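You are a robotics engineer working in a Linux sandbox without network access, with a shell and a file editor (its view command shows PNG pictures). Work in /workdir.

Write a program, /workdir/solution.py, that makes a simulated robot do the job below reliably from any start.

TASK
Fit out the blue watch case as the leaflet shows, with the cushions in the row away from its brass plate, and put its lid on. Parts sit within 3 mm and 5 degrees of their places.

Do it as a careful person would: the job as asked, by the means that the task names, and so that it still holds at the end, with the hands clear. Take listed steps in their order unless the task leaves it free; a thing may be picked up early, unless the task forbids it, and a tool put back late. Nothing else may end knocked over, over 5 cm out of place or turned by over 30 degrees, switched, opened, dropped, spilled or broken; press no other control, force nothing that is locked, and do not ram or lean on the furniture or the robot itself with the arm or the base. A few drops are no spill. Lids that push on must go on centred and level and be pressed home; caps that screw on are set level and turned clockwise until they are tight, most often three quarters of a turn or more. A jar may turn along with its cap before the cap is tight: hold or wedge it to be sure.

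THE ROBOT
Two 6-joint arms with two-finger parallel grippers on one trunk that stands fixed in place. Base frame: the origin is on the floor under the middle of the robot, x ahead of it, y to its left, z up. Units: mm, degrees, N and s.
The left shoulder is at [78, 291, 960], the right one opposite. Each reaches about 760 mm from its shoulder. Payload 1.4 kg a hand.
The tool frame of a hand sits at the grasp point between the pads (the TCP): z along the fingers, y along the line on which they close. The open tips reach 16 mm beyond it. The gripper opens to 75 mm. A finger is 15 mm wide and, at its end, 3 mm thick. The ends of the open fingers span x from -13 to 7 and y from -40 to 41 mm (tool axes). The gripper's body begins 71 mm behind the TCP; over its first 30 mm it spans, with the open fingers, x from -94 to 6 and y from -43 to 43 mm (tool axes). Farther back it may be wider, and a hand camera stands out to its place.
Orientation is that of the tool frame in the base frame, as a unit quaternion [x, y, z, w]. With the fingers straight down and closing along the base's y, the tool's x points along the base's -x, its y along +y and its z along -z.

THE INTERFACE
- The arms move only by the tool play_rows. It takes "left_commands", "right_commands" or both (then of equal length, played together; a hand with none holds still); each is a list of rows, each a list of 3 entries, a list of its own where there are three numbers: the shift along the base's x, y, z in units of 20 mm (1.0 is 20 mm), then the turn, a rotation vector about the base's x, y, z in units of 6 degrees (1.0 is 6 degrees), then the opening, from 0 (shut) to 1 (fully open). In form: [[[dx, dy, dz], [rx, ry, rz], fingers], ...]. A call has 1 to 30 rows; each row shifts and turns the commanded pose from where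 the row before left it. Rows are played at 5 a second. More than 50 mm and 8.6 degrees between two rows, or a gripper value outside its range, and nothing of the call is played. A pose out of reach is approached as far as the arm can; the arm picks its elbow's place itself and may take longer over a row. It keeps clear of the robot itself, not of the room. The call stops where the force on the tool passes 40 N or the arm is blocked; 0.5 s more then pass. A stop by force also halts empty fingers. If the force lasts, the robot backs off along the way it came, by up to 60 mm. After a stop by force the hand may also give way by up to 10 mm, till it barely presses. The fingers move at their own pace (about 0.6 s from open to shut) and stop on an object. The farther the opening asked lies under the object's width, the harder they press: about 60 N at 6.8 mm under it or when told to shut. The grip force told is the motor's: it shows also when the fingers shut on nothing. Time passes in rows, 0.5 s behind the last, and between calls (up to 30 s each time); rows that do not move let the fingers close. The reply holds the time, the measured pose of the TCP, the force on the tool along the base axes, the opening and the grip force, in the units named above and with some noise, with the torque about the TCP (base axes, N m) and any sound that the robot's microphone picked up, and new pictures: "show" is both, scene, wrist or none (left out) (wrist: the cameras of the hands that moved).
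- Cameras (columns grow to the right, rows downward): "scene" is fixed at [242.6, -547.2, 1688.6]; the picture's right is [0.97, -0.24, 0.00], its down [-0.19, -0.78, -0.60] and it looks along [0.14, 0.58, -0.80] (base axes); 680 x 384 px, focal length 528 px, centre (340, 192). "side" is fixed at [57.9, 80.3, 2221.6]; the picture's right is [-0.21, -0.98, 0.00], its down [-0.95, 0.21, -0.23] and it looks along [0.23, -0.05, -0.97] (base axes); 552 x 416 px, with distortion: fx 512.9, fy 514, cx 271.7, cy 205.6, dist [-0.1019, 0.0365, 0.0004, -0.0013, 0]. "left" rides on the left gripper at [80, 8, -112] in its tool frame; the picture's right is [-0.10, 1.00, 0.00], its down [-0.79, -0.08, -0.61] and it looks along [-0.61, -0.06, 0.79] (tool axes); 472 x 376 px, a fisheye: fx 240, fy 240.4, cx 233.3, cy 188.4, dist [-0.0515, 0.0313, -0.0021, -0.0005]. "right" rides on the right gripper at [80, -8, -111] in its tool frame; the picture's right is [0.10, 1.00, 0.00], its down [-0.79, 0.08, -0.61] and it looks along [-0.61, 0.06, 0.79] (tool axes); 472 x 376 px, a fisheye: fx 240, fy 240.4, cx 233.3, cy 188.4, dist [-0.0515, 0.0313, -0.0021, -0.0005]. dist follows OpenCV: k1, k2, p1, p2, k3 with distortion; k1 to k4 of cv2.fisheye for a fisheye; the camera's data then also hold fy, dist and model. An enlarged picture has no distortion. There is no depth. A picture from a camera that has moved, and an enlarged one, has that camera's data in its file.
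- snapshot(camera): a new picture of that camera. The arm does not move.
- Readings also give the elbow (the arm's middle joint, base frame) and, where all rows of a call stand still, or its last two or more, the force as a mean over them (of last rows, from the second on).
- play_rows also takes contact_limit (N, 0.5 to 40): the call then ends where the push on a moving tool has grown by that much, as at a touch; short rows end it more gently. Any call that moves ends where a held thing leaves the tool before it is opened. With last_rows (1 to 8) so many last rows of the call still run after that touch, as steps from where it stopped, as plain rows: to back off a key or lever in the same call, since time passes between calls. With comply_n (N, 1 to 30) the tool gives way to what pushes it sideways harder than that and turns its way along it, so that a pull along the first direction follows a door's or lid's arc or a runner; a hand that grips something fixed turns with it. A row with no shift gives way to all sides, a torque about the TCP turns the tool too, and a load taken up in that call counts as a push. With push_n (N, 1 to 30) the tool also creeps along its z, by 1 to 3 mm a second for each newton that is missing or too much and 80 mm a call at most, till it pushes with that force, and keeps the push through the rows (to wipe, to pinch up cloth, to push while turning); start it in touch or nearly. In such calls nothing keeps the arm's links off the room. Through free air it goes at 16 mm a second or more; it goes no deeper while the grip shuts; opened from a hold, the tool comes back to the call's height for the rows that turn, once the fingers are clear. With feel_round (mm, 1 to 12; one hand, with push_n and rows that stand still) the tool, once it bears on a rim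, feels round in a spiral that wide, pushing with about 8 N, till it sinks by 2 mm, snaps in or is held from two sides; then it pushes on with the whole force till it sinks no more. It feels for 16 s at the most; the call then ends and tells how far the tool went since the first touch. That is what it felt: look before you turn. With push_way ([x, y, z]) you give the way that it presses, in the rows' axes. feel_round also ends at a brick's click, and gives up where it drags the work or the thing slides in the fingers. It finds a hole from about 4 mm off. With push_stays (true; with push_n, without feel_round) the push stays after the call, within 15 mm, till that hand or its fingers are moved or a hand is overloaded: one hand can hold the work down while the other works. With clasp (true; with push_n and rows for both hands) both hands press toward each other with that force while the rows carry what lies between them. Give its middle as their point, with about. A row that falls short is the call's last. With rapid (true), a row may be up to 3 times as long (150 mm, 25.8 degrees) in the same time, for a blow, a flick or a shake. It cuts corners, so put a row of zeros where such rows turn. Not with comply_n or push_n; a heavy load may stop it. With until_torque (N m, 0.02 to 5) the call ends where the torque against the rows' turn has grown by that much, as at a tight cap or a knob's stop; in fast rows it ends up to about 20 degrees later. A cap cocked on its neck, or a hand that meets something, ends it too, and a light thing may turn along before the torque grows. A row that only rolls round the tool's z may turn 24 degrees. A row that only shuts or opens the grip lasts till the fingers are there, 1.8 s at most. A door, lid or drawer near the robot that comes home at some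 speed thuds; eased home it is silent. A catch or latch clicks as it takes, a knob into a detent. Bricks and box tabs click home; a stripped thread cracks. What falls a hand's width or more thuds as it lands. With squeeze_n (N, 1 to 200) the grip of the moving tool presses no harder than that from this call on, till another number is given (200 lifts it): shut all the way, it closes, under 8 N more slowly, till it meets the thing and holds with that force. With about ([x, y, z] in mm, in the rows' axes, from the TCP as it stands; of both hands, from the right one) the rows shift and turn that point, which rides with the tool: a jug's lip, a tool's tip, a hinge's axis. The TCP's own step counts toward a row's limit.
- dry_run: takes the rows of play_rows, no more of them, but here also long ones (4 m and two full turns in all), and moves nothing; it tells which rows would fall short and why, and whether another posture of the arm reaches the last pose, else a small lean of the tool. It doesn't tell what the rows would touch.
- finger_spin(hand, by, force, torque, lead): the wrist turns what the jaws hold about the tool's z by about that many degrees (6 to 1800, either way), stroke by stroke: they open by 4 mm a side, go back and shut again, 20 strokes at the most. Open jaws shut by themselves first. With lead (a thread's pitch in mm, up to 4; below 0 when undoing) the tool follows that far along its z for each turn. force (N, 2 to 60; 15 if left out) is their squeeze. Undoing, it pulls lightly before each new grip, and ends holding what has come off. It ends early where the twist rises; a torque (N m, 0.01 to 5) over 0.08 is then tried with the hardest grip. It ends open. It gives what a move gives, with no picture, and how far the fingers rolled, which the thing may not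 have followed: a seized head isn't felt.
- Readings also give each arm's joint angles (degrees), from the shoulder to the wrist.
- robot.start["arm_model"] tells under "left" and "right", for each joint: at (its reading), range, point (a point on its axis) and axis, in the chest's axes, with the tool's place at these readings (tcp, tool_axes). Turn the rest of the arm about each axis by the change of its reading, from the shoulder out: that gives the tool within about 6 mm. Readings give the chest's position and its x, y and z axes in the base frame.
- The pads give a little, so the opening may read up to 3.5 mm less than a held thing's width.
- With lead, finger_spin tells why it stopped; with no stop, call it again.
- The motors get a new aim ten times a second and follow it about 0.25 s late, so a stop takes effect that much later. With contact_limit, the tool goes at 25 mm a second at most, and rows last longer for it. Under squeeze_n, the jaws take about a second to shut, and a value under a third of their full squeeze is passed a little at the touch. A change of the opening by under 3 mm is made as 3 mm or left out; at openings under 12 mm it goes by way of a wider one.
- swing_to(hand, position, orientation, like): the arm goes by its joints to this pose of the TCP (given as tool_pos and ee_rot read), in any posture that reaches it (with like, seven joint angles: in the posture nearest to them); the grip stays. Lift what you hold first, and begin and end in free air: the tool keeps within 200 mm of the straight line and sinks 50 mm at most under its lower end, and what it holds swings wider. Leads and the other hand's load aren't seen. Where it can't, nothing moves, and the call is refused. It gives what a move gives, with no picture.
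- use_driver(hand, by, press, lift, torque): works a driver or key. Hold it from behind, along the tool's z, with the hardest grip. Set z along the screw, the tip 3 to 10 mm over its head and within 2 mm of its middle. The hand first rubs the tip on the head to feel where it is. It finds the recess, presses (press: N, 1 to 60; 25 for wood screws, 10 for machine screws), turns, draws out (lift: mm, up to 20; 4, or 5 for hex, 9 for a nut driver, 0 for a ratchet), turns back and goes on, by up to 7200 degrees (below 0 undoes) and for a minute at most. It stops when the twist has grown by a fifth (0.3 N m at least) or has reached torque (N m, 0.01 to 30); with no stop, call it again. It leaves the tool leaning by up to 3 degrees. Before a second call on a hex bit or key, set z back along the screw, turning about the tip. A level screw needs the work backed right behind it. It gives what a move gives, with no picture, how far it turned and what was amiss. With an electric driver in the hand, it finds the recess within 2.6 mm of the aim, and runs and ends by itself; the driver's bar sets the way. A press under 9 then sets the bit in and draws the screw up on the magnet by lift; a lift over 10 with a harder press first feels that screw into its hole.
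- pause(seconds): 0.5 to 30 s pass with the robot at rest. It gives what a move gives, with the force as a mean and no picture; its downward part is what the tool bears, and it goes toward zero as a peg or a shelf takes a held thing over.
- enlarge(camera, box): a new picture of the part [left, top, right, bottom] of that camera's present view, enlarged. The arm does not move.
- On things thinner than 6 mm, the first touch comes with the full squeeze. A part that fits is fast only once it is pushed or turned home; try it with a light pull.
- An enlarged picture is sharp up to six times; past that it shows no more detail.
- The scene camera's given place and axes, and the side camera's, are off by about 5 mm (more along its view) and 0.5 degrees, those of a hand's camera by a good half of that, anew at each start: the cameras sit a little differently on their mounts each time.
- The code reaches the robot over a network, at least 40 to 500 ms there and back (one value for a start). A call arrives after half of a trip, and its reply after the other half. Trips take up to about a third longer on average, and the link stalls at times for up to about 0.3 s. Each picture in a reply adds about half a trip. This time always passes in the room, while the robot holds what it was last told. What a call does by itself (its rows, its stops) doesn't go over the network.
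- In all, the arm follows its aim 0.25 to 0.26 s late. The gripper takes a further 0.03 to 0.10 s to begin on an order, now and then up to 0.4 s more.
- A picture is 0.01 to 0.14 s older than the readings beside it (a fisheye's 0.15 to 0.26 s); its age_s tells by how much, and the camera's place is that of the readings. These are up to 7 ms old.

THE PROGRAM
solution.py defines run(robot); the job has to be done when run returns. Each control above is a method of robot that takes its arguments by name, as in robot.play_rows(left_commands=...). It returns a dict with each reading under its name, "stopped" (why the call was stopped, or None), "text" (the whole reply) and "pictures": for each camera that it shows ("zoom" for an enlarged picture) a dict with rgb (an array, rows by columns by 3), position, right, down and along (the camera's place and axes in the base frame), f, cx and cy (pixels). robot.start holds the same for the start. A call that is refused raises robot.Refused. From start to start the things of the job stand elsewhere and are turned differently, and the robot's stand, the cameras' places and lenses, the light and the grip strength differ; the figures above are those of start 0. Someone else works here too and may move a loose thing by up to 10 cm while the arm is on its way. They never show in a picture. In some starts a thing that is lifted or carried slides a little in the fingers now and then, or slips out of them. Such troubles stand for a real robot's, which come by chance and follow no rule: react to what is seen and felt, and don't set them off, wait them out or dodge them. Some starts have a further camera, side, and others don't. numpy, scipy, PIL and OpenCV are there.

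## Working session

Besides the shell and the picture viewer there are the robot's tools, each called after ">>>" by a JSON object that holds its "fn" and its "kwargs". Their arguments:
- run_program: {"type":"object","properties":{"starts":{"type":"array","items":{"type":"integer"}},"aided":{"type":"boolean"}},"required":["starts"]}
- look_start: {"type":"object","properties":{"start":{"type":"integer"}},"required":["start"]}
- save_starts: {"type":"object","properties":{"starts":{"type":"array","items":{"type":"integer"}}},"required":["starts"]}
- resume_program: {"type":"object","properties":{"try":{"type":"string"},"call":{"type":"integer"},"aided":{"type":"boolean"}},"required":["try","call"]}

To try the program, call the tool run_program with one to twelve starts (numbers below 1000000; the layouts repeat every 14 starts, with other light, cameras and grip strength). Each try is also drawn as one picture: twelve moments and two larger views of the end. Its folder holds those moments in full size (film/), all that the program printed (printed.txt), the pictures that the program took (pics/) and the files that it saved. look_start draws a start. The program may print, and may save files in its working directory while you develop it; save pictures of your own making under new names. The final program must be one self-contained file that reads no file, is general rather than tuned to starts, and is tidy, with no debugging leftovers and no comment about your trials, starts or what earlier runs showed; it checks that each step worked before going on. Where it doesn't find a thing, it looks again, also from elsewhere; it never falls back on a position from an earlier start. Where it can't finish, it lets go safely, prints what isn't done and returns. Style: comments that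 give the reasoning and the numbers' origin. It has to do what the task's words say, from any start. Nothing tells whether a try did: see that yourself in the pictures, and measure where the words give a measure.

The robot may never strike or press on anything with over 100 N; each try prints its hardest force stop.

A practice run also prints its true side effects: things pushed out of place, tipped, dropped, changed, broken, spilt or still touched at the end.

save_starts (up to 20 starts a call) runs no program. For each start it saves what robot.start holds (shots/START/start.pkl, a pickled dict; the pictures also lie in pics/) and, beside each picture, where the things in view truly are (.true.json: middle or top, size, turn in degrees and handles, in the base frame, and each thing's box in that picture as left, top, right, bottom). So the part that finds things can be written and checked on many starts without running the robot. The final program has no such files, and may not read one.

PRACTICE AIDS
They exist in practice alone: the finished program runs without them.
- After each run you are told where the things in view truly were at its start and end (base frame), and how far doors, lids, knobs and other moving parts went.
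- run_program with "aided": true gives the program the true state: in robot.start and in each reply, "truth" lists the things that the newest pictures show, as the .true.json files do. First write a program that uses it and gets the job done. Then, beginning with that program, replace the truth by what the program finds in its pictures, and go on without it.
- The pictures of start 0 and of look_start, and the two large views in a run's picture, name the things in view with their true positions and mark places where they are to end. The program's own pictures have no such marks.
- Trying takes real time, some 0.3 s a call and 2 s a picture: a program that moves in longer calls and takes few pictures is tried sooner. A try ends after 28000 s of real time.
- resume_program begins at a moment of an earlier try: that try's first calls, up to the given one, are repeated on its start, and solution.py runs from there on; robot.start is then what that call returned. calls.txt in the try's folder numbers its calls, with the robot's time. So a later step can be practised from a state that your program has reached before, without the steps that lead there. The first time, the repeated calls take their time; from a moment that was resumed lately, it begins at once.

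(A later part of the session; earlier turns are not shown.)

```bash
cd /workdir; cat src/job.py
```

```text
from fit import *
# ------------------------------------------------------------------------------------------------
# The job
# ------------------------------------------------------------------------------------------------

PARK = {side: pose([270, sign * 450, 980], hand_axes(sign * 30, 0)) for side, sign in (('left', 1), ('right', -1))}
# Where the hands look from: x, y, z, heading, lean. The first four show the whole table.
VIEWS = [('left', 340, 260, 970, 0, 0), ('left', 470, 260, 990, 0, 12),
         ('right', 340, -160, 970, 0, 0), ('right', 470, -160, 990, 0, 12),
         ('right', 400, -20, 950, 30, 5), ('right', 400, -300, 970, -15, 5),
         ('left', 400, 420, 970, 20, 5), ('left', 400, 110, 950, -25, 5),
         ('left', 560, 330, 960, 0, 25), ('left', 290, 200, 940, -20, -10),
         ('right', 560, -230, 960, 0, 25), ('right', 290, -200, 940, 20, -10)]
SQUEEZE = {'cushion': 5, 'roll': 20, 'pad': 25, 'coffer': 25, 'case': 30}      # N; the others take the full grip
TOLERANCE = np.array([2.7] * 3 + [4.5] * 3)     # mm and degrees: the task's, less the pictures' error
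PATIENCE = 16               # moves and setbacks in a row that bring no new part into the case


class Job:
    def __init__(self, robot):
        hands = []
        for side in PIVOT:
            hands.append(Hand(side, reading(robot.start, side), camera_pose(robot.start['pictures'][side])))
            hands[-1].set_gap(robot.start[side + '_finger_gap'])
        self.case, self.holder = Node('case'), Node('holder')
        self.parts = [Node(kind) for kind, _ in SEATS]
        # Big things are looked for first, as they hide the small ones and tell most about the hand's error.
        self.world = World(hands, [self.case, self.holder] + sorted(self.parts, key=lambda part: part.kind != 'lid'))
        for divider, y in zip(self.parts, HOLDER_SLOTS):
            divider.parent, divider.local = self.holder, pose([0, y, HOLDER_FOOT])
            self.world.loosen(divider, [1, 0.3, 0.2, 1, 0.1, 0.2])
        self.arms = {hand.kind: Arm(robot, self.world, hand) for hand in hands}
        self.picture = self.colours = self.planner = self.move = self.unchecked = None
        self.plate = np.zeros(3)        # the sum of what the pictures say of the way that the brass plate faces
        self.seated = {}                # for each step that is done, the move that did it
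        self.redone, self.unsure = [], set()    # steps that were undone, and those whose part still sits badly
        self.troubled, self.idle, self.sought = False, 0, []

    # -------------------------------------------------------------------------------------- seeing

    def missing(self):
        return [thing for thing in self.world.things if thing.local is None]

    def carrier(self):
        return next((arm for arm in self.arms.values() if arm.load), None)

    def look(self, arm, pushed=False, trusted=()):
        """Take a picture and fit the world to it. What plainly isn't where it was is looked for anew."""
        world, carrier = self.world, self.carrier()
        self.picture = arm.picture()
        for thing in world.known():
            if thing.parent is None:
                world.loosen(thing, level(2, 0.7) if pushed and thing is self.case else level(0.3, 0.15))
        if carrier:
            world.loosen(carrier.load, [0.15, 0.05, 0.15, 0.05, 0.15, 0.05])
        dbg_held(carrier)
        world.fit(self.picture, world.known() + arm.hand.fingers)
        if carrier:     # now and then its load slides down in the fingers by some mm
            down = np.r_[-carrier.hand.T[2, :3] * [1, 0, 1], 0, 0, 0]
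            self.refit(carrier.load, np.vstack([6 * down, np.diag([0.4, 0.1, 0.4, 0.1, 0.7, 0.1])]), 0.5)
        dbg_held(carrier, self.picture)
        self.colours = Colours(self.picture)
        for thing in world.known():
            if thing.parent is None and thing not in trusted:
                self.confirm(thing)
        given_up = {'long divider', 'short divider'}    # these don't stand on the table
        for thing in self.missing():
            if thing.kind not in given_up and not find(world, self.colours, thing):
                given_up.add(thing.kind)
        if self.case.sightings and not self.seated:
            self.plate += self.colours.plate_side(world, self.case)
            dbg('plate', self.plate * 10)
        dbg_look(self, arm)

    def refit(self, thing, spreads, least=FOUND):
        """See whether clearly more of a thing's edges fit the last picture some way off; if so it is there."""
        world, family = self.world, self.world.family(thing)
        before, (share, count) = world.save(), world.match(self.picture, family)
        world.loosen(thing, spreads)
        world.fit(self.picture, family)
        new_share, new_count = world.match(self.picture, family)
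        better = new_share > least and new_share * new_count > (share + 0.12) * count + 2
        dbg_refit(thing, better, share, count, new_share, new_count, before[1][world.nodes.index(thing)]['local'])
        if not better:
            world.restore(before)
        return better

    def confirm(self, thing):
        """Follow a thing that has been moved, and forget one that the last picture should show but doesn't."""
        family, shape = self.world.family(thing), thing.shape
        shown = self.colours.shown(family)
        if shown > 0.5 and (thing.fallen and thing.kind != 'cushion' or 'divider' in thing.kind):
            overturn(self.world, self.colours, thing)
        share, count = self.world.match(self.picture, family)
        steep = unit(self.picture.camera[:3, 3] - thing.T[:3, 3])[2] > 0.3      # a flat view tells little
        if shown < 0.5 or count < 15:
            return
        if share > FOUND:
            thing.sightings += 1
        elif not self.refit(thing, leeway(shape, thing.T, 6, 8 if thing.kind in SMALL else 2)):
            covered = self.parts[-1].local is None      # a lost lid may lie on it
            least = 0.2 if 'divider' in thing.kind else 0.45        # a divider hardly shows against the liner
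            if shown > 0.7 and steep and (share < least and not covered or not thing.sightings):
                dbg('lost', thing.kind, thing.T[:3, 3])
                self.world.forget(thing)

    def where(self, thing):
        if thing not in self.world.known():
            raise Trouble(f'the {thing.kind} is not where it was')
        return thing.T

    def expect(self, thing, planned):
        if norm(twist_to(planned, self.where(thing))) > 20:
            raise Trouble(f'the {thing.kind} has been moved')

    def doubtful(self):
        """Each loose thing has to be seen twice. A part that was sought in vain waits till it is needed."""
        self.sought = [part for part in self.sought if not part.sightings]
        return [thing for thing in self.world.things if not (thing.parent or thing.sightings or thing in self.sought)]

    def survey(self):
        """Look round till all is found and the plate's side is clear; for a lost thing, first near its last place."""
        views, shots = VIEWS, []
        if self.planner and self.doubtful():
            thing = self.doubtful()[0]
            last = (thing.last_seen if thing.local is None else thing.T)[:2, 3]
            views = sorted(VIEWS, key=lambda view: norm(last - view[1:3] - [40, 0]))
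        for side, x, y, z, heading, lean in views:
            if not self.doubtful() and (self.planner or abs(self.plate @ self.case.T[:3, 1]) > 0.5):
                break
            self.travel(self.arms[side], pose([x, y, z], hand_axes(heading, lean)), 75)
            self.look(self.arms[side])
            self.picture.hand = copy.deepcopy(self.picture.hand)    # the picture is kept, and the hand moves on
            shots.append(self.colours)
            for part in self.parts if self.planner and len(shots) > 1 else ():
                if part in self.doubtful():
                    find_fallen(self.world, shots[-4:], part)
        self.sought += [part for part in self.doubtful() if part in self.parts and self.planner]
        if self.missing() and not self.planner:
            raise Trouble('not found: ' + ', '.join(thing.kind for thing in self.missing()))
        if self.plate @ self.where(self.case)[:3, 1] > 0 and not self.seated:
            self.world.set(self.case, self.case.T @ pose(yaw=180), None, level(3, 1))
        self.planner = self.planner or Planner(self.world, self.case)

    def overlook(self, leans):
        """Point a hand at the case from 150 mm off, with the first of these leans at which one can."""
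        middle = apply(self.case.T, 20 * UP)
        for lean, side in itertools.product(leans, sorted(PIVOT, key=lambda side: norm(middle - PIVOT[side]))):
            x, y, _ = middle - PIVOT[side]
            view = pose(middle, hand_axes(np.degrees(np.arctan2(y, x)), lean)) @ pose([15, 0, -150])
            if self.arms[side].hand.spare(view[None])[0] > 15:
                break
        self.travel(self.arms[side], view, 75)
        self.look(self.arms[side], trusted=[self.case])

    def sits(self, move, strict=False):
        """Whether the last picture shows the part in its seat. One that is not is entered where it is."""
        thing = move.thing
        share, count = self.world.match(self.picture, [thing])
        if count > 15 and share < (SURE if thing.kind == 'lid' else FOUND):
            if not self.refit(thing, [3, 3, 8, 4, 4, 3] if thing.kind in SMALL else [4, 4, 5, 6, 3, 1.5]):
                self.confirm(self.case)
        off = twist_to(move.goal, inv(self.where(self.case)) @ thing.T)
        dbg('  seated', thing.kind, off, share, count)
        if strict and thing.kind == 'cushion' and abs(off[0]) > 2:      # it may be up to 1 mm farther off than it seems
            return False
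        if thing.kind == 'lid' and self.world.match(self.picture, [thing])[0] <= 0.5:
            return False
        return (abs(off) < TOLERANCE).all()

    def check(self):
        """A part that seems to sit badly gets a second look. So does the lid, and before it all that was in doubt
        and the cushions, which have room to be pushed aside. A divider that has reached the floor is in its slots."""
        last = self.unchecked
        kind = last.thing.kind
        moves = [last] if kind == 'lid' or kind in SMALL and not self.sits(last, True) else []
        if len(self.seated) == len(SEATS) - 1:
            moves += [move for seat, move in self.seated.items()
                      if (move.thing.kind == 'cushion' or seat in self.unsure) and move not in moves]
        for move in moves:
            self.world.loosen(move.thing, [1.5, 0.5, 0.5, 0.5, 0.5, 1])
        if moves:
            self.overlook((30, 40, 50) if kind == 'lid' else (10, 20, 30, 40))
        for move in moves:
            self.unsure.discard(move.seat)
            if self.sits(move, True):
                continue
            if self.redone.count(move.seat) < 2 and np.isfinite(self.planner.to_seat([move.thing], move.seat).cost):
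                print(f'The {move.thing.kind} sits badly, and is taken out again.')
                self.redone.append(self.seated.pop(move.seat).seat)
            elif not self.sits(move):
                self.unsure.add(move.seat)
        self.unchecked = None

    # -------------------------------------------------------------------------------------- moving

    def travel(self, arm, jaws, opening=None, helper=None):
        """One arm works at a time; unless the other helps, it waits at its own side."""
        for other in self.arms.values():
            if other not in (arm, helper):
                self.park(other)
        if opening and not arm.load:
            arm.opening = opening
        arm.travel(jaws, self.planner and self.planner.leaflet)

    def park(self, arm):
        if norm(twist_to(arm.hand.read, PARK[arm.side])[:3]) > 40:
            arm.travel(PARK[arm.side], self.planner and self.planner.leaflet)

    def grip(self, arm, move):
        """Come down on a thing and close the jaws. If it then isn't as it seemed, they let go again."""
        thing, hand, goal = move.thing, move.hand, move.thing.T @ move.local
        edgewise = thing.kind in EDGEWISE and abs(move.local[2, 1]) > 0.5      # the tips have to bear on the table
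        arm.go(over(goal, 16), 2 * SLOW)
        arm.go(over(goal, -5 if edgewise else 1.5))     # the hand sinks by about 1.5 as the jaws bite
        if hand.jaws.T[2, 3] > goal[2, 3] + 4 and arm.felt[0] < TOUCH:      # only friction has held it back
            dbg('grip short', twist_to(goal, hand.jaws.T), arm.felt)
            arm.go(over(goal, 2))
        dbg('grip error', twist_to(goal, hand.jaws.T), arm.felt)
        arrived = norm(twist_to(goal, hand.jaws.T)[:3]) < 8     # if not, a finger has landed on it
        if arrived:
            arm.set_fingers(0, 20 if edgewise else SQUEEZE.get(thing.kind, 200))
        # A cushion that has tumbled may lie on its side, which looks the same but is 2 mm narrower. The foam
        # gives 0.4 mm for each N, and with the pads' give the right way up then measures 42.3.
        tumbled = thing.kind == 'cushion' and thing.last_seen is not None and not thing.parent and move.goal[2, 2] > 0.9
        central = norm(apply(move.local, TIP * UP) - thing.shape.centre) < 8
        if not (arrived and move.width / 4 < hand.gap < move.width + 4):
            trouble = f'the grip on the {thing.kind} missed'
            self.planner.doubt(move)
            if thing.parent is None:
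                self.world.forget(thing)
        elif tumbled and central and hand.gap + 0.4 * arm.squeeze < 41.3:
            trouble = 'the cushion lies on its side'
            thing.local = thing.local @ overturns(thing.shape, [0, 1, 0])[1]
        else:
            return
        arm.set_fingers(move.opening)
        arm.go(over(hand.jaws.T, 20))
        raise Trouble(trouble)

    def take(self, move):
        """Grip a thing and lift it, or take it over from the other hand."""
        thing, world, hand = move.thing, self.world, move.hand
        arm, giver, planned = self.arms[hand.kind], self.carrier(), thing.T
        awry = giver or thing.fallen
        hidden = world.known() if giver else []     # as the other arm may hide anything
        self.travel(arm, over(planned @ move.local, HOVER), move.opening, giver)
        if giver:       # its error is less well known in so unusual a posture
            world.loosen(thing, np.repeat([4, 1.5], 3))
        self.look(arm, trusted=hidden)
        self.expect(thing, planned)
        self.grip(arm, move)
        if thing.kind in SMALL or awry:
            self.square(thing, hand)
        world.loosen(thing, leeway(thing.shape, thing.T, 1, 8 if move.rough else 2))
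        self.look(arm, trusted=hidden + thing.line())
        dbg('gap', hand.gap, move.width, 'in hand', twist_to(inv(move.local), inv(hand.jaws.T) @ thing.T))
        world.set(thing, thing.T, hand, np.array([0.5, 0.15, 0.5, 0.2, 0.3, 0.15]) * (4 if awry else 1))
        given, self.move = self.move, move
        if giver:
            giver.set_fingers(given.opening)
            giver.go(giver.hand.jaws.T @ pose(-60 * UP), 2 * SLOW)
        elif thing is not self.case:
            arm.rise(20)

    @staticmethod
    def square(thing, hand):
        """The jaws draw a light thing to their middle and turn it square. A cushion they also squash."""
        T, shape, jaws = thing.T, thing.shape, hand.jaws.T
        across = unit(jaws[:3, 1] * [1, 1, not lies_flat(shape, T)])
        along, middle = across @ T[:3, :3], apply(T, shape.centre)
        k = abs(along).argmax()
        turn = np.degrees(np.cross(T[:3, k] * np.sign(along[k]), across))
        shift = across * (across @ (apply(jaws, TIP * UP) - middle))
        T = pose(middle + shift, rot(turn) @ T[:3, :3]) @ pose(-shape.centre)
        thing.local = inv(thing.parent.T) @ T if thing.parent else T
        if thing.kind == 'cushion':
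            thing.shape = cushion_shape(np.where(np.arange(3) == k, (hand.gap + 0.5) / (shape.high - shape.low), 1))

    def let_go(self, arm, T, parent, spreads):
        """Open the hand, and enter its load at that pose."""
        thing = arm.load
        thing.shape = SHAPES[thing.kind]
        self.world.set(thing, T, parent, spreads)
        arm.set_fingers(float(release(self.move.width)))

    def put_down(self, arm, goal):
        """Set the load on the table; the case only slides there."""
        thing, move = arm.load, self.move

        def on_table(T):
            return laid_down(thing.shape, T) if lies_flat(thing.shape, goal) else T

        def resting():
            """The jaws go where they were planned to; the thing keeps any turn that it took in them."""
            return arm.jaws_for(on_table(goal @ move.local @ inv(arm.hand.jaws.T) @ thing.T))

        if thing is self.case:
            arm.go(resting())
        else:
            self.travel(arm, raised(resting(), 25))
            self.look(arm)
            arm.go(raised(resting(), 8))
            arm.go(raised(resting(), -1), CREEP)
        dbg('put down at', twist_to(goal, thing.T))
        self.let_go(arm, on_table(thing.T), None, level(2, 2))
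        arm.rise(HOVER, 2 * SLOW)
        self.look(arm)

    def put_back(self, arm):
        """Return the load to where it was taken from, so that it can be taken anew; failing that, to a free spot."""
        parent, local = self.move.origin
        if self.move.setbacks > (4 if parent else 2):
            parent, local = None, self.planner.anywhere(self.move)
        if parent is None:
            return self.put_down(arm, local)
        planned, height = self.where(parent), local[2, 3]
        self.travel(arm, arm.jaws_for(raised(planned @ local, 35)))
        self.look(arm)
        self.expect(parent, planned)
        Fitting(parent, arm, local, None).pass_through((height + 35, 0, 0), (height - 3, 0, 0))
        self.let_go(arm, parent.T @ local, parent, [1.5, 0.5, 2, 1, 1, 0.5])
        arm.rise(HOVER, 2 * SLOW)

    def seat(self, arm, move):
        """Bring the load into its seat. False if it can't be done with this grip."""
        thing, planned = move.thing, self.where(self.case)

        def look(pushed=False):
            self.look(arm, pushed)
            self.expect(self.case, planned)

        def drop():
            grip = inv(thing.T) @ arm.hand.jaws.T
            if np.isinf(entry_cost(arm.hand, thing.kind, self.case.T, move.goal, grip[None], 40, -6))[0]:
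                return np.inf
            return self.planner.drop(thing, move.goal, grip[None], np.array([move.width]))[0]

        if drop() > DROP + 1:
            return False
        above = raised(move.goal, RIM + 28 - move.goal[2, 3])
        if thing.kind == 'lid':     # it hides what is under it, so the case is first looked at from beside
            side = np.sign(apply(inv(planned), PIVOT[arm.side])[1])
            self.travel(arm, arm.jaws_for(planned @ pose([0, side * 110, 20]) @ above))
            look()
            arm.go(arm.jaws_for(self.case.T @ above), 2 * SLOW)
        else:
            self.travel(arm, arm.jaws_for(planned @ above))
            look()
        fitting = Fitting(self.case, arm, move.goal, look)
        while move.attempts < len(AIMS) and drop() <= DROP + 1:
            move.attempts += 1
            if fitting.enter(drop):
                break
        else:
            return False
        spreads = [0.5, 0.3, 2, 0.5, 1, 0.1] if 'divider' in thing.kind else [1, 1, 1, 1, 1, 1]
        self.seated[move.seat] = self.unchecked = move
        self.let_go(arm, self.case.T @ move.goal, self.case, abs(np.kron(np.eye(2), move.goal[:3, :3]) @ spreads))
        arm.rise(2 * HOVER if thing.kind == 'lid' else HOVER, 2 * SLOW)
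        self.look(arm, pushed=True, trusted=[self.case])
        return True

    def recover(self):
        """After a setback: see what the hands still hold, and lift them clear."""
        for arm in self.arms.values():
            arm.settle()
            thing = arm.load
            if thing is self.case:
                self.let_go(arm, laid_down(thing.shape, thing.T), None, level(10, 5))
            elif thing and arm.hand.gap < self.move.width / 4:
                print(f'The {thing.kind} has slipped out of the hand.')
                thing.shape = SHAPES[thing.kind]
                self.world.forget(thing)
            elif thing:
                self.move.setbacks += 1
            elif arm.opening == 0 and arm.hand.gap > 2:     # it was stopped while gripping
                arm.set_fingers(arm.hand.gap + 12)
            if arm.hand.T[2, 3] < SAFE_Z + HOVER:
                arm.rise(HOVER)
        self.troubled = False

    # ------------------------------------------------------------------------------------ deciding

    def next_move(self):
        planner, done = self.planner, [move.thing for move in self.seated.values()]
        seats = [seat for seat in range(len(SEATS)) if seat not in self.seated]
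        loose = [part for part in self.parts if part not in done and part in self.world.known()]
        fallen = [part for part in loose if part.fallen]
        things = fallen or [part for part in loose if part.kind == SEATS[seats[0]][0]]
        if not things:
            self.sought, self.idle = [], self.idle + 2      # a whole search counts like three moves
            raise Trouble(f'not found: {SEATS[seats[0]][0]}')
        pressed = self.idle and planner.case_room() < 1     # failed attempts drag the case along
        if not fallen and (not self.seated or pressed or planner.case_cost(self.case.T[None], seats[:1])[0] > 4):
            move = planner.shift_case(seats)
            if move.cost < -5:
                return move
        things = [part for part in things if part.parent is self.case] or things     # one that sits badly comes first
        seat = next(seat for seat in seats if SEATS[seat][0] == things[0].kind)
        move = planner.rescue(things[0], seat) if fallen else planner.to_seat(things, seat)
        if np.isinf(move.cost):
            others = [part for part in loose if part.kind in SMALL and part is not things[0]]
            middle = apply(inv(self.case.T) @ things[0].T, things[0].shape.centre)
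            if fallen and (abs(middle) > self.case.shape.high)[:2].any():       # it may be wedged beside the case
                others.append(self.case)
            move = cheapest([move] + planner.make_room(things[0], others, seats))
        if np.isinf(move.cost):
            if fallen:      # it may lie otherwise than it seemed to
                self.world.forget(fallen[0])
            raise Trouble(f'no hand can take the {things[0].kind} to its place')
        return move

    def carry(self):
        """Make the next move, or go on with the one under way."""
        if not self.carrier():
            move = self.next_move()
            dbg_move(move)
            self.take(move)
        if self.move.setbacks > 2:
            print(f'The {self.move.thing.kind} does not get where it was meant to, and is put back.')
            self.planner.doubt(self.move)
            return self.put_back(self.carrier())
        if self.move.then:
            self.travel(self.carrier(), self.carrier().jaws_for(self.move.goal))
            self.look(self.carrier())
            dbg_move(self.move.then)
            self.take(self.move.then)
        move, arm = self.move, self.carrier()
        if move.seat is None:
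            self.put_down(arm, move.goal)
        elif not self.seat(arm, move):
            print(f'The {move.thing.kind} does not go in as it is held, and is put back.')
            self.planner.doubt(move)
            self.put_back(arm)

    def run(self):
        most = 0
        while (len(self.seated) < len(SEATS) or self.unchecked) and self.idle < PATIENCE:
            dbg_checkpoint(self)
            try:
                if self.troubled:
                    self.recover()
                self.survey()
                if not self.unchecked:
                    self.carry()
                if self.unchecked:
                    self.check()
            except Exception as trouble:    # a refused call or a failed fit counts too: the hands must end safely
                print(f'Setback: {trouble}.')
                dbg_error(trouble)
                self.troubled = True
            most, self.idle = (len(self.seated), 0) if len(self.seated) > most else (most, self.idle + 1)
        self.finish()

    def finish(self):
        """Lay down anything that is still held, take the hands away and report."""
        for _ in range(8):
            try:
                if self.troubled:
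                    self.recover()
                if self.carrier():
                    self.put_back(self.carrier())
                for arm in self.arms.values():
                    self.park(arm)
                break
            except Exception as trouble:
                print(f'Setback: {trouble}.')
                dbg_error(trouble)
                self.troubled = True
        undone = [kind for seat, (kind, _) in enumerate(SEATS) if seat not in self.seated or seat in self.unsure]
        print('Not in place: ' + ', '.join(undone) + '.' if undone else 'The case is fitted out and its lid is on.')


def run(robot):
    Job(robot).run()
```

```bash
cd /workdir; cat src/plan.py
```

```text
from fall import *
# ------------------------------------------------------------------------------------------------
# Planning: which hand takes a thing how, and where it puts it
# ------------------------------------------------------------------------------------------------

# The leaflet's steps, in the case's axes: the brass plate is on the side of -y.
CELLS = (-90, -30, 30, 90)
SEATS = ([('long divider', pose([0, 0, FLOOR]))]
         + [('short divider', pose([x, 0, FLOOR], yaw=90)) for x in (-PITCH, 0, PITCH)]
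         + [('cushion', pose([x, 30, FLOOR])) for x in CELLS]
         + [('roll', pose([CELLS[0] + x, -30, FLOOR])) for x in (-18.6, 18.6, 0)]
         + [('pad', pose([CELLS[1], -30, FLOOR])), ('coffer', pose([CELLS[3], -30, FLOOR])),
            ('lid', pose([0, 0, SHELL]))])

# These come down tilted toward the dividers, which give way and are lower than the liner: mm on their 55.
DIPS = {'roll': (0, 9), 'pad': (-9, 9), 'coffer': (-9, 9)}

HIGH = 2.5          # a hold of this cost serves to take a part out of the case again
ROUGH = 3           # a hold of this cost only serves to fetch a thing from the end of the arm's reach
# Where the fingertips go on each kind: x, y, z, the headings, the width between the pads, a cost. The
# jaws close across the heading and turn a thing square if that is askew. At heading 0 the camera
# is on the side of -x. Each hold also serves after the turns that leave the thing alike.
HOLDS = {
    'long divider': [(x, 0, z, (0,), 4, abs(x + 22) / 50) for x, z in
                     ((-90, 9), (-75, 9), (-45, 13.5), (-20, 9), (15, 9), (45, 13.5), (75, 9))],
    'short divider': [(x, 0, 13.5, (0,), 4, abs(x - 30) / 80) for x in (-42, -26, 30, 42)],
    'cushion': [(0, 0, 27, (90,), 44, 0), (0, 0, 27, (0,), 54.5, 0.5), (0, 0, 33, (90,), 44, HIGH),
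                (0, 0, 36, (90,), 44, HIGH), (0, 0, 26, (68, 112), 54, ROUGH), (0, 0, 26, both(22), 60, ROUGH)],
    'roll': [(0, 0, 26, (90,), 18, 0), (0, 0, 26, (0,), 55, 0.5), (0, 0, 34, (0,), 55, HIGH),
             (0, 0, 25, (68, 112), 25, ROUGH)],
    'pad': [(0, 0, 27, (0,), 55, 0), (0, 0, 34, (0,), 55, HIGH)],
    'coffer': [(0, 0, 20, (0,), 55, 0)],
    'lid': [(x, 0, 42, (0,), 16, abs(x) / 10) for x in (-10, 0, 10)]
           + [(x, 0, 40, (-22, 0, 22), 22, ROUGH) for x in both(22)],
    'case': [(x, y, 20, (0,), 8.5, abs(x) / 90) for x in CELLS for y in both(62.2)]
            + [(x, y, 20, (90,), 8.5, 1) for x in both(122.2) for y in both(30)],
}
LEANS = (-10, 0, 10, 20, 28, 35, 42, 48, 54, 60, 66)
# A fallen part is taken from any side: the height aimed at, the heading, the width, how far the tips stop short.
ANYHOW = {'cushion': [(21, 90, 44, (-3, 5)), (21, 0, 54.5, (-3, 5))], 'pad': [(20, 0, 55, (0, 9))],
          'roll': [(20, 90, 18, (0, 9)), (20, 0, 55, (0,))], 'coffer': [(15, 0, 55, (0, 6)), (33, 0, 12.8, (0,))]}
# Where none of these will do, the jaws close on its foot and its top: their distance, and again how far short.
ENDWISE = {'coffer': (29.6, (12, 20)), 'pad': (39.7, (8, 18)), 'roll': (41.2, (0, 4))}
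# A divider that lies flat is taken by its edges, at these x.
EDGEWISE = {'long divider': (-80, -30, 30, 80), 'short divider': (-45, -20, 20, 45)}
TIP = 16.0          # from the TCP to the fingertips
DROP = 24.0         # a part let go this far above its seat is still 4 mm deep between the dividers
HOVER = 45.0        # a hand looks from this far above where it grips or lets go

# The leaflet leans back behind the case; this is the room that it may take, with y away from the robot.
LEAFLET = Shape(Solid(prism([(95, 0), (300, 0), (300, 250), (220, 250)], both(170)) @ rot([0, 0, -90]), 'paper'))


def alike(kind):
    """The turns after which a kind looks the same."""
    return [pose(yaw=yaw) for yaw in range(0, 360, SYMMETRY.get(kind, 180))]


class Grips:
    """All ways to hold a kind: the jaws' poses in its axes, their widths and costs."""

    def __init__(self, kind):
        rows = [(pose([x, y, z], hand_axes(heading, lean)), width, lean, cost)
                for x, y, z, headings, width, cost in HOLDS[kind] for heading in headings for lean in LEANS]
        # The grips for fallen parts get an endless lean, which rules them out for the others.
        rows += [(pose(z * UP, hand_axes(heading, lean)) @ pose(-short * UP), width, np.inf, 1 + short / 8 + (z > 30))
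                 for z, heading, width, shorts in ANYHOW.get(kind, ())
                 for short in shorts for lean in range(0, 360, 10)]
        height, shorts = ENDWISE.get(kind, (0, ()))
        rows += [(pose(height / 2 * UP, rot(turn * UP) @ rot([side, 0, 0])) @ pose(-short * UP), height, np.inf, 4)
                 for short in shorts for side in both(90) for turn in range(0, SYMMETRY.get(kind, 180), 15)]
        rows += [(pose([x, 0, 13.85], rot([side, 0, 0])) @ pose(UP * (0.8 + abs(lean) / 10), hand_axes(0, lean)),
                  27.7, np.inf, 1)
                 for x in EDGEWISE.get(kind, ()) for side in both(90) for lean in range(-15, 61, 15)]
        rows = [(turn @ tips @ pose(-TIP * UP), *rest) for turn in alike(kind) for tips, *rest in rows]
        self.local, self.width, lean, self.hold = map(np.array, zip(*rows))
        self.opening = np.minimum(self.width + np.where(self.hold == HIGH, 10, 16), 75.0)
        self.rough = self.hold == ROUGH
        self.cost = self.hold + ((lean - 12) / 22) ** 2     # a little lean shows both the thing and its place best
        self.seat_cost = np.where(self.rough, np.inf, self.cost)
        if kind in SMALL:       # with much lean the camera looks along the cell's top, and can't judge its distance
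            self.seat_cost += (np.maximum(lean - 22, 0) / 12) ** 2
        if kind in ('cushion', 'roll'):     # they have play along the case's x, so the jaws must centre them that way
            self.seat_cost[abs(self.local[:, 0, 1]) < 0.5] = np.inf


GRIPS = {kind: Grips(kind) for kind in HOLDS}


def release(width):
    """The opening at which the jaws let go; under 12 mm they would first open wider."""
    return np.maximum(width + 7, 16)


def hand_parts(gap):
    """Points on the hand in the tool's axes. Those on its body and camera lie 6 mm outside them."""
    stations = np.vstack([np.linspace(*FINGER[:2], 9), np.linspace(*FINGER[1:], 7)[1:]])
    fingers = [[(x, side * (gap / 2 + y), z) for z, x0, x1, y0, y1 in stations for x in (x0, x1) for y in (y0, y1)]
               for side in both(1)]
    body = corners((-100, -60, -20, 16), (-62, -31, 0, 31, 62), (-58, -105))
    camera = corners((62, 80, 98), (-26, -9, 9, 26), (-94, -112, -130))
    return *fingers, body, camera


def hand_points(gap):
    return np.vstack(hand_parts(gap))


def outline(shape):
    """Points every 10 mm round a shape's footprint, a little above its foot."""
    low, high = shape.low, shape.high
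    xs, ys = (np.linspace(low[k], high[k], int((high[k] - low[k]) / 10) + 2) for k in (0, 1))
    return np.array(corners(xs, ys[[0, -1]], (8, 20)) + corners(xs[[0, -1]], ys, (8, 20)))


def clearance(points, obstacles, enough=12.0):
    """The least distance of each set of points from the obstacles, as far as it is under enough."""
    flat = points.reshape(-1, 3)
    least = np.full(len(flat), enough)
    for shape, T in obstacles:
        local = apply(inv(T), flat)
        near = np.flatnonzero(((local > shape.low - enough) & (local < shape.high + enough)).all(1))
        for solid in shape.solids if len(near) else ():
            distance = (local[near] @ solid.planes[:, :3].T + solid.planes[:, 3]).max(1)
            least[near] = np.minimum(least[near], distance)
    return least.reshape(points.shape[:-1]).min(-1)


def reach_cost(hand, jaws, rise=HOVER, least=3):
    """Nothing with 35 mm to spare. A nearly stretched arm swings, and has no room for corrections."""
    spare = np.minimum(hand.spare(jaws), hand.spare(raised(jaws, rise)))
    return np.where(spare > least, (np.maximum(35 - spare, 0) / 12) ** 2, np.inf)


def entry_cost(hand, kind, case, goal, grips, rise=55, least=3):
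    """The reach cost of a seat with each grip, for a part that is level or tilted as it comes down."""
    goals = [goal]
    if kind in DIPS:
        goals.append(nudged(goal, np.r_[0, 0, 0, np.cross(UP, np.degrees(np.r_[DIPS[kind], 0] / 55))]))
    return np.max([reach_cost(hand, (case @ T)[..., None, :, :] @ grips, rise, least) for T in goals], 0)


def slant_cost(jaws):
    """The fingers should point down, and close along a level line."""
    tilt, roll = np.degrees(np.arccos(-0.9999 * jaws[..., 2, 2])), np.degrees(np.arcsin(0.9999 * jaws[..., 2, 1]))
    return np.where(tilt < max(LEANS) + 1, (tilt / 35) ** 2 + (roll / 20) ** 2, np.inf)


def hold_costs(thing):
    grips = GRIPS[thing.kind]
    return grips.hold + slant_cost(thing.T @ grips.local) if thing.fallen else grips.cost


class Move:
    """One carry: a hand holds a thing by a grip, and takes it to a goal (in the case's axes for a seat)."""

    def __init__(self, cost, hand, thing, grip, goal, seat=None):
        grips = GRIPS[thing.kind]
        self.cost, self.hand, self.thing, self.goal, self.seat = cost, hand, thing, goal, seat
        self.local, self.width, self.opening = grips.local[grip], grips.width[grip], grips.opening[grip]
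        self.grip, self.rough, self.origin = grip, grips.rough[grip], (thing.parent, thing.local)
        self.attempts = self.setbacks = 0
        self.then = None        # the other hand's move, if that takes the thing over at the goal


def cheapest(moves):
    return min(moves, key=lambda move: move.cost)


class Planner:
    def __init__(self, world, case):
        self.world, self.case = world, case
        self.leaflet = (LEAFLET, case.T @ pose(yaw=0 if case.T[0, 1] > 0 else 180))
        # The table is known to be there wherever things stood at first, and between them.
        feet = np.vstack([apply(thing.T, outline(thing.shape))[:, :2] for thing in world.known()])
        self.table, self.bounds = ConvexHull(feet).equations, (feet.min(0), feet.max(0))
        self.doubts = {(hand, kind): np.zeros(len(GRIPS[kind].cost)) for hand in world.hands for kind in GRIPS}

    def doubt(self, move):
        """A grip that has failed costs more from now on, and so do those near it."""
        apart = [norm(twist_to(move.local, local)) for local in GRIPS[move.thing.kind].local]
        self.doubts[move.hand, move.thing.kind] += 1.5 * np.exp(-np.square(apart) / 200)

    def obstacles(self, without=()):
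        return [(thing.shape, thing.T) for thing in self.world.known() if thing not in without] + [self.leaflet]

    def on_table(self, points, over=0.0):
        return (points[..., :2] @ self.table[:, :2].T + self.table[:, 2]).max((-1, -2)) < over

    @staticmethod
    def room(jaws, gaps, obstacles):
        """The hand's clearance from the table and the obstacles, at each pose and opening."""
        least = np.zeros(len(jaws))
        for gap in set(gaps):
            points = apply(jaws[gaps == gap], hand_points(gap))
            least[gaps == gap] = np.minimum(clearance(points, obstacles), points[..., 2].min(1) - TABLE_Z)
        return least

    def table_cost(self, hand, kind, T, obstacles, usable=True):
        """For each grip, the cost of taking or leaving a thing that rests at T."""
        grips = GRIPS[kind]
        jaws = T[..., None, :, :] @ grips.local
        cost = np.broadcast_to(np.where(usable, self.doubts[hand, kind], np.inf), jaws.shape[:-2]).copy()
        cost[np.isfinite(cost)] += reach_cost(hand, jaws[np.isfinite(cost)])
        open_to = np.broadcast_to(grips.opening, cost.shape)
        maybe = np.isfinite(cost)
        room = self.room(jaws[maybe], open_to[maybe], obstacles)
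        cost[maybe] += np.where(room > 1.5, np.maximum(6 - room, 0), np.inf)
        return cost

    def drop(self, thing, goal, local, width):
        """How far above a seat the hand must let go, for its fingers to stay off the walls and the other parts."""
        heights = np.arange(0.0, 30)
        jaws = (self.case.T @ pose(np.outer(heights, UP)) @ goal)[:, None] @ local
        gaps = np.broadcast_to(release(width), jaws.shape[:2])
        room = self.room(jaws.reshape(-1, 4, 4), gaps.ravel(), self.obstacles([thing])).reshape(gaps.shape)
        return np.where(room[-1] > 0.5, ((room <= 0.5) * (heights + 1)[:, None]).max(0), np.inf)

    def seat_costs(self, thing, seat):
        """The seat's poses that look alike, and for each hand the cost of each of them with each grip."""
        grips = GRIPS[thing.kind]
        goals = np.array([SEATS[seat][1] @ turn for turn in alike(thing.kind)])
        costs = {}
        for hand in self.world.hands:
            costs[hand] = entry_cost(hand, thing.kind, self.case.T, goals, grips.local) + grips.seat_cost
            for goal, cost in zip(goals, costs[hand]):
                maybe = np.isfinite(cost)
                if maybe.any():
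                    drop = self.drop(thing, goal, grips.local[maybe], grips.width[maybe])
                    cost[maybe] += np.where(drop < (DROP if thing.kind in SMALL else 4), drop / 8, np.inf)
        return goals, costs

    def take_costs(self, thing, without=()):
        """For each hand and grip, the cost of taking a thing. The jaws must not close on a neighbour as well."""
        grips, obstacles = GRIPS[thing.kind], self.obstacles(without)
        alone = self.room(thing.T @ grips.local, grips.width, self.obstacles([thing, *without])) > 1.5
        return {hand: self.table_cost(hand, thing.kind, thing.T, obstacles, alone) for hand in self.world.hands}

    def to_seat(self, things, seat):
        """The best first move that brings one of these things to a seat, directly or by way of a free spot."""
        goals, seating = self.seat_costs(things[0], seat)
        taking = {thing: self.take_costs(thing) for thing in things}
        moves = []
        for thing in things:
            for hand, cost in taking[thing].items():
                total = seating[hand] + cost
                goal, grip = np.unravel_index(total.argmin(), total.shape)
                moves.append(Move(total.min(), hand, thing, grip, goals[goal], seat))
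        least = min(cost.min() for cost in seating.values())
        if cheapest(moves).cost > least + (30 if 'divider' in things[0].kind else 3):      # a divider topples easily
            grips = GRIPS[things[0].kind]
            moves += self.to_spot(min(things, key=lambda thing: np.min([*taking[thing].values()] + grips.cost)), seat)
        return cheapest(moves)

    def stops(self, thing, seat):
        """Free spots for a thing on its way to a seat, and what it costs to go by each."""
        seating = {hand: cost.min(0) for hand, cost in self.seat_costs(thing, seat)[1].items()}
        least = np.min([*seating.values()])
        spots, obstacles = self.free_spots(thing), self.obstacles([thing])
        onward = np.min([self.table_cost(hand, thing.kind, spots, obstacles, cost < least + 3) + cost
                         for hand, cost in seating.items()], (0, 2))
        # Where no spot will do at once, one that is nearer to the robot is a step forward.
        return spots, np.minimum(onward, 15 + spots[:, 0, 3] / 20) + norm(spots[:, :3, 3] - thing.T[:3, 3]) / 400 + 2

    def to_spot(self, thing, seat):
        """For each hand, the best move of a thing to a free spot from which it is easy to seat."""
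        (spots, onward), obstacles, moves = self.stops(thing, seat), self.obstacles([thing]), []
        for hand, first in self.take_costs(thing).items():
            first = first + GRIPS[thing.kind].cost
            there = self.table_cost(hand, thing.kind, spots, obstacles, first < first.min() + 4)
            total = (first + there) / 2 + onward[:, None]
            spot, grip = np.unravel_index(total.argmin(), total.shape)
            moves.append(Move(total.min(), hand, thing, grip, spots[spot]))
        return moves

    def rescue(self, thing, seat):
        """The best move that stands a fallen thing on a free spot, or takes a divider straight to its seat."""
        grips, hands, obstacles = GRIPS[thing.kind], self.world.hands, self.obstacles([thing])
        spots, onward = self.stops(thing, seat)
        spots, onward, slant = spots[:150], onward[:150, None], slant_cost(grips.local)
        taking = {hand: cost + hold_costs(thing) for hand, cost in self.take_costs(thing).items()}
        leaving = {hand: self.table_cost(hand, thing.kind, spots, obstacles, np.isfinite(slant))
                   + slant + grips.hold + onward for hand in hands}
        goals, seating = self.seat_costs(thing, seat)
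        seating = {hand: cost + (-4 if 'divider' in thing.kind else np.inf) for hand, cost in seating.items()}
        ending = {hand: np.minimum(seating[hand].min(0), leaving[hand].min(0)) for hand in hands}

        def last_move(cost, hand, grip):
            at_seat, at_spot = seating[hand][:, grip], leaving[hand][:, grip]
            spot = spots[at_spot.argmin()]
            goal = (goals[at_seat.argmin()], seat) if at_seat.min() < at_spot.min() else (spot, None)
            move = Move(cost, hand, thing, grip, *goal)
            move.origin = None, spot
            return move

        totals = {hand: taking[hand] + ending[hand] for hand in hands}
        moves = [last_move(total.min(), hand, total.argmin()) for hand, total in totals.items()]
        if cheapest(moves).cost > 22 and thing.kind in SMALL:
            moves += self.halfway(thing, spots, taking, ending)
        if cheapest(moves).cost > (25 if 'divider' in thing.kind else 60):
            # What one hand can't turn far enough, it holds out to the other.
            for giver, taker in itertools.permutations(hands):
                cost, first, then, meeting = self.meeting(thing, giver, taker, taking[giver], ending[taker])
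                moves.append(Move(cost + 10, giver, thing, first, meeting))
                moves[-1].then = last_move(cost, taker, then)
        return cheapest(moves)

    def halfway(self, thing, spots, taking, ending):
        """For each hand, the best move that lays a fallen part on its side, where one more move can stand it up."""
        grips, shape, obstacles, moves = GRIPS[thing.kind], thing.shape, self.obstacles([thing]), []
        sides = [laid_down(shape, turn) for axis in np.eye(3)[:2] for turn in overturns(shape, axis)[1::2]]
        poses = raised(spots, -TABLE_Z) @ np.resize(sides, spots.shape)
        slant = slant_cost(poses[:, None] @ grips.local) + grips.hold
        usable = {hand: np.isfinite(slant + np.minimum(taking[hand], ending[hand])) for hand in taking}
        there = {hand: self.table_cost(hand, thing.kind, poses, obstacles, usable[hand]) + slant for hand in taking}
        onward = np.min([there[hand] + ending[hand] for hand in there], (0, 2))
        for hand, first in taking.items():
            total = (first + there[hand]) / 2 + onward[:, None] + 2
            where, grip = np.unravel_index(total.argmin(), total.shape)
            moves.append(Move(total.min(), hand, thing, grip, poses[where]))
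            moves[-1].origin = None, poses[where]
        return moves

    def anywhere(self, move):
        """A free spot on which a hand can lay its load as it holds it: upright if it can, or on any side."""
        thing, shape, spots = move.thing, move.thing.shape, self.free_spots(move.thing)
        sides = [laid_down(shape, turn) for axis in np.eye(3)[:2] for turn in overturns(shape, axis)]
        poses = raised(spots, -TABLE_Z) @ np.resize(sides, spots.shape)
        held = np.arange(len(GRIPS[thing.kind].cost)) == move.grip
        cost = self.table_cost(move.hand, thing.kind, poses, self.obstacles([thing]), held)[:, move.grip]
        cost += slant_cost(poses @ move.local) + 20 * (1 - poses[:, 2, 2])
        return poses[cost.argmin()]

    def meeting(self, thing, giver, taker, *costs):
        """The cost, the two grips and the pose for passing a thing on, between the arms and well above the table."""
        grips, rng = GRIPS[thing.kind], self.world.rng
        axes = rot(rng.normal(0, 35, (4000, 3)) * [1, 1, 0]) @ rot(np.outer(rng.uniform(0, 360, 4000), UP))
        poses = pose(rng.uniform([320, -80, 880], [500, 80, 940], (4000, 3)), axes)
        chosen, holding = [np.argsort(cost)[:24] for cost in costs], []
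        for hand, cost, some in zip((giver, taker), costs, chosen):
            jaws = poses[:, None] @ grips.local[some]
            own_side = apply(jaws, WRIST)[..., 1] * np.sign(PIVOT[hand.kind][1]) > 90
            total = np.where(own_side & (jaws[..., 2, 2] < 0.1), cost[some] + 3 * (1 + jaws[..., 2, 2]) ** 2, np.inf)
            total[np.isfinite(total)] += reach_cost(hand, jaws[np.isfinite(total)])
            holding.append(total)
        total = holding[0][:, :, None] + holding[1][:, None]
        hands = [[(Shape(*[Solid(part, 'black', False) for part in hand_parts(grips.opening[grip])]), grips.local[grip])
                  for grip in some] for some in chosen]
        points = [np.array([apply(T, shape.points) for shape, T in each]) for each in hands]
        room = np.minimum([clearance(points[1], [hand]) for hand in hands[0]],
                          np.transpose([clearance(points[0], [hand]) for hand in hands[1]]))
        total += np.where(room > 4, (12 - room) / 2, np.inf)
        # If it should fall, it had best land on the table.
        total += np.maximum(TABLE_FRONT + 170 - poses[:, 0, 3], 0)[:, None, None] / 15
        where, first, then = np.unravel_index(total.argmin(), total.shape)
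        return total.min(), chosen[0][first], chosen[1][then], poses[where]

    def make_room(self, thing, others, seats):
        """Moves that take away the one of the other things that is most in the way of the best grip on a thing."""
        grips = GRIPS[thing.kind]
        cost = np.min([*self.take_costs(thing, others).values()], 0) + hold_costs(thing)
        points = apply(thing.T @ grips.local[cost.argmin()], hand_points(grips.opening[cost.argmin()]))
        if np.isinf(cost.min()):        # no grip suits the way it leans, so what it leans on has to go
            points = apply(thing.T, thing.shape.points)
        rooms = [clearance(points, [(other.shape, other.T)]) for other in others]
        if min(rooms, default=np.inf) > 6:
            return []
        other = others[np.argmin(rooms)]
        if other is self.case:
            return [self.shift_case(seats, thing)]
        return self.to_spot(other, [kind for kind, _ in SEATS].index(other.kind))

    def free_spots(self, thing):
        """Level poses on the table, anywhere and close by, with 15 mm of room round the thing."""
        rng = self.world.rng
        places = np.vstack([rng.uniform(*self.bounds, (3000, 2)), rng.normal(thing.T[:2, 3], 60, (1000, 2))])
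        yaws = np.r_[rng.uniform(0, 360, 3000), rng.normal(yaw_of(thing.T), 30, 1000)]
        spots = rng.permutation(pose(np.c_[places, np.full(4000, TABLE_Z)], yaw=yaws))
        spots = spots[self.on_table(apply(spots, 0.6 * thing.shape.points))]
        room = clearance(apply(spots, outline(thing.shape)), self.obstacles([thing]), 15)
        return spots[room >= room.max()][:400]

    def case_cost(self, poses, seats):
        """How awkward the remaining seats are to reach, for each pose of the case."""
        total = np.zeros(len(poses))
        for seat in seats:
            kind, place = SEATS[seat]
            grips, costs = GRIPS[kind], []
            racked = [thing for thing in self.world.known()
                      if thing.kind == kind and thing.parent not in (None, self.case)]
            for hand in self.world.hands:
                cost = grips.seat_cost
                if racked:      # a divider goes in as it was taken from the holder
                    cost = cost + self.table_cost(hand, kind, racked[0].T, self.obstacles())
                usable = np.flatnonzero(cost < 12)
                for turn in alike(kind) if racked else alike(kind)[:1]:
                    each = entry_cost(hand, kind, poses, place @ turn, grips.local[usable]) + cost[usable]
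                    costs.append(each.min(1, initial=np.inf))
            total += np.minimum(np.min(costs, 0), 60 if seat == seats[0] else 15)
        return total

    def case_room(self):
        return clearance(apply(self.case.T, outline(self.case.shape)), self.obstacles(self.world.family(self.case)))

    def shift_case(self, seats, wedged=None):
        """The best slide of the case for the remaining seats, or to free a part that is wedged against it.
        Its cost is what it gains, with a minus sign."""
        case, rng = self.case, self.world.rng
        others, rim = self.obstacles(self.world.family(case)), outline(case.shape)
        twists = rng.normal(size=(3000, 6)) * [1, 1, 0, 0, 0, 0.3] * rng.choice([15, 40, 90], (3000, 1))
        keep_off = min(self.case_room(), 8)
        for share in (1, 0.75, 0.5, 0.25):
            points = apply(nudged(case.T, share * twists), rim)
            clear = clearance(points, others) >= (11 if share == 1 else keep_off - 1)
            twists = twists[self.on_table(points, 10) & clear]
        twists = np.vstack([np.zeros(6), twists[:200]])
        poses = nudged(case.T, twists)
        cost = self.case_cost(poses, seats) + (norm(twists[:, :3]) + 3 * abs(twists[:, 5])) / 40
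        cost[0] += 10 * (keep_off < 1)      # it touches something, and would push that along
        if wedged:      # it may topple toward the case, and a finger has to fit in after that
            cost += 2 * (45 - clearance(apply(poses, rim), [(wedged.shape, wedged.T)], 45))
        moves = []
        for index in np.argsort(cost)[:10]:
            for hand in self.world.hands:
                total = (self.table_cost(hand, 'case', case.T, self.obstacles())
                         + self.table_cost(hand, 'case', poses[index], others) + GRIPS['case'].cost)
                moves.append(Move(cost[index] - cost[0] + total.min() / 3, hand, case, total.argmin(), poses[index]))
        return cheapest(moves)
```

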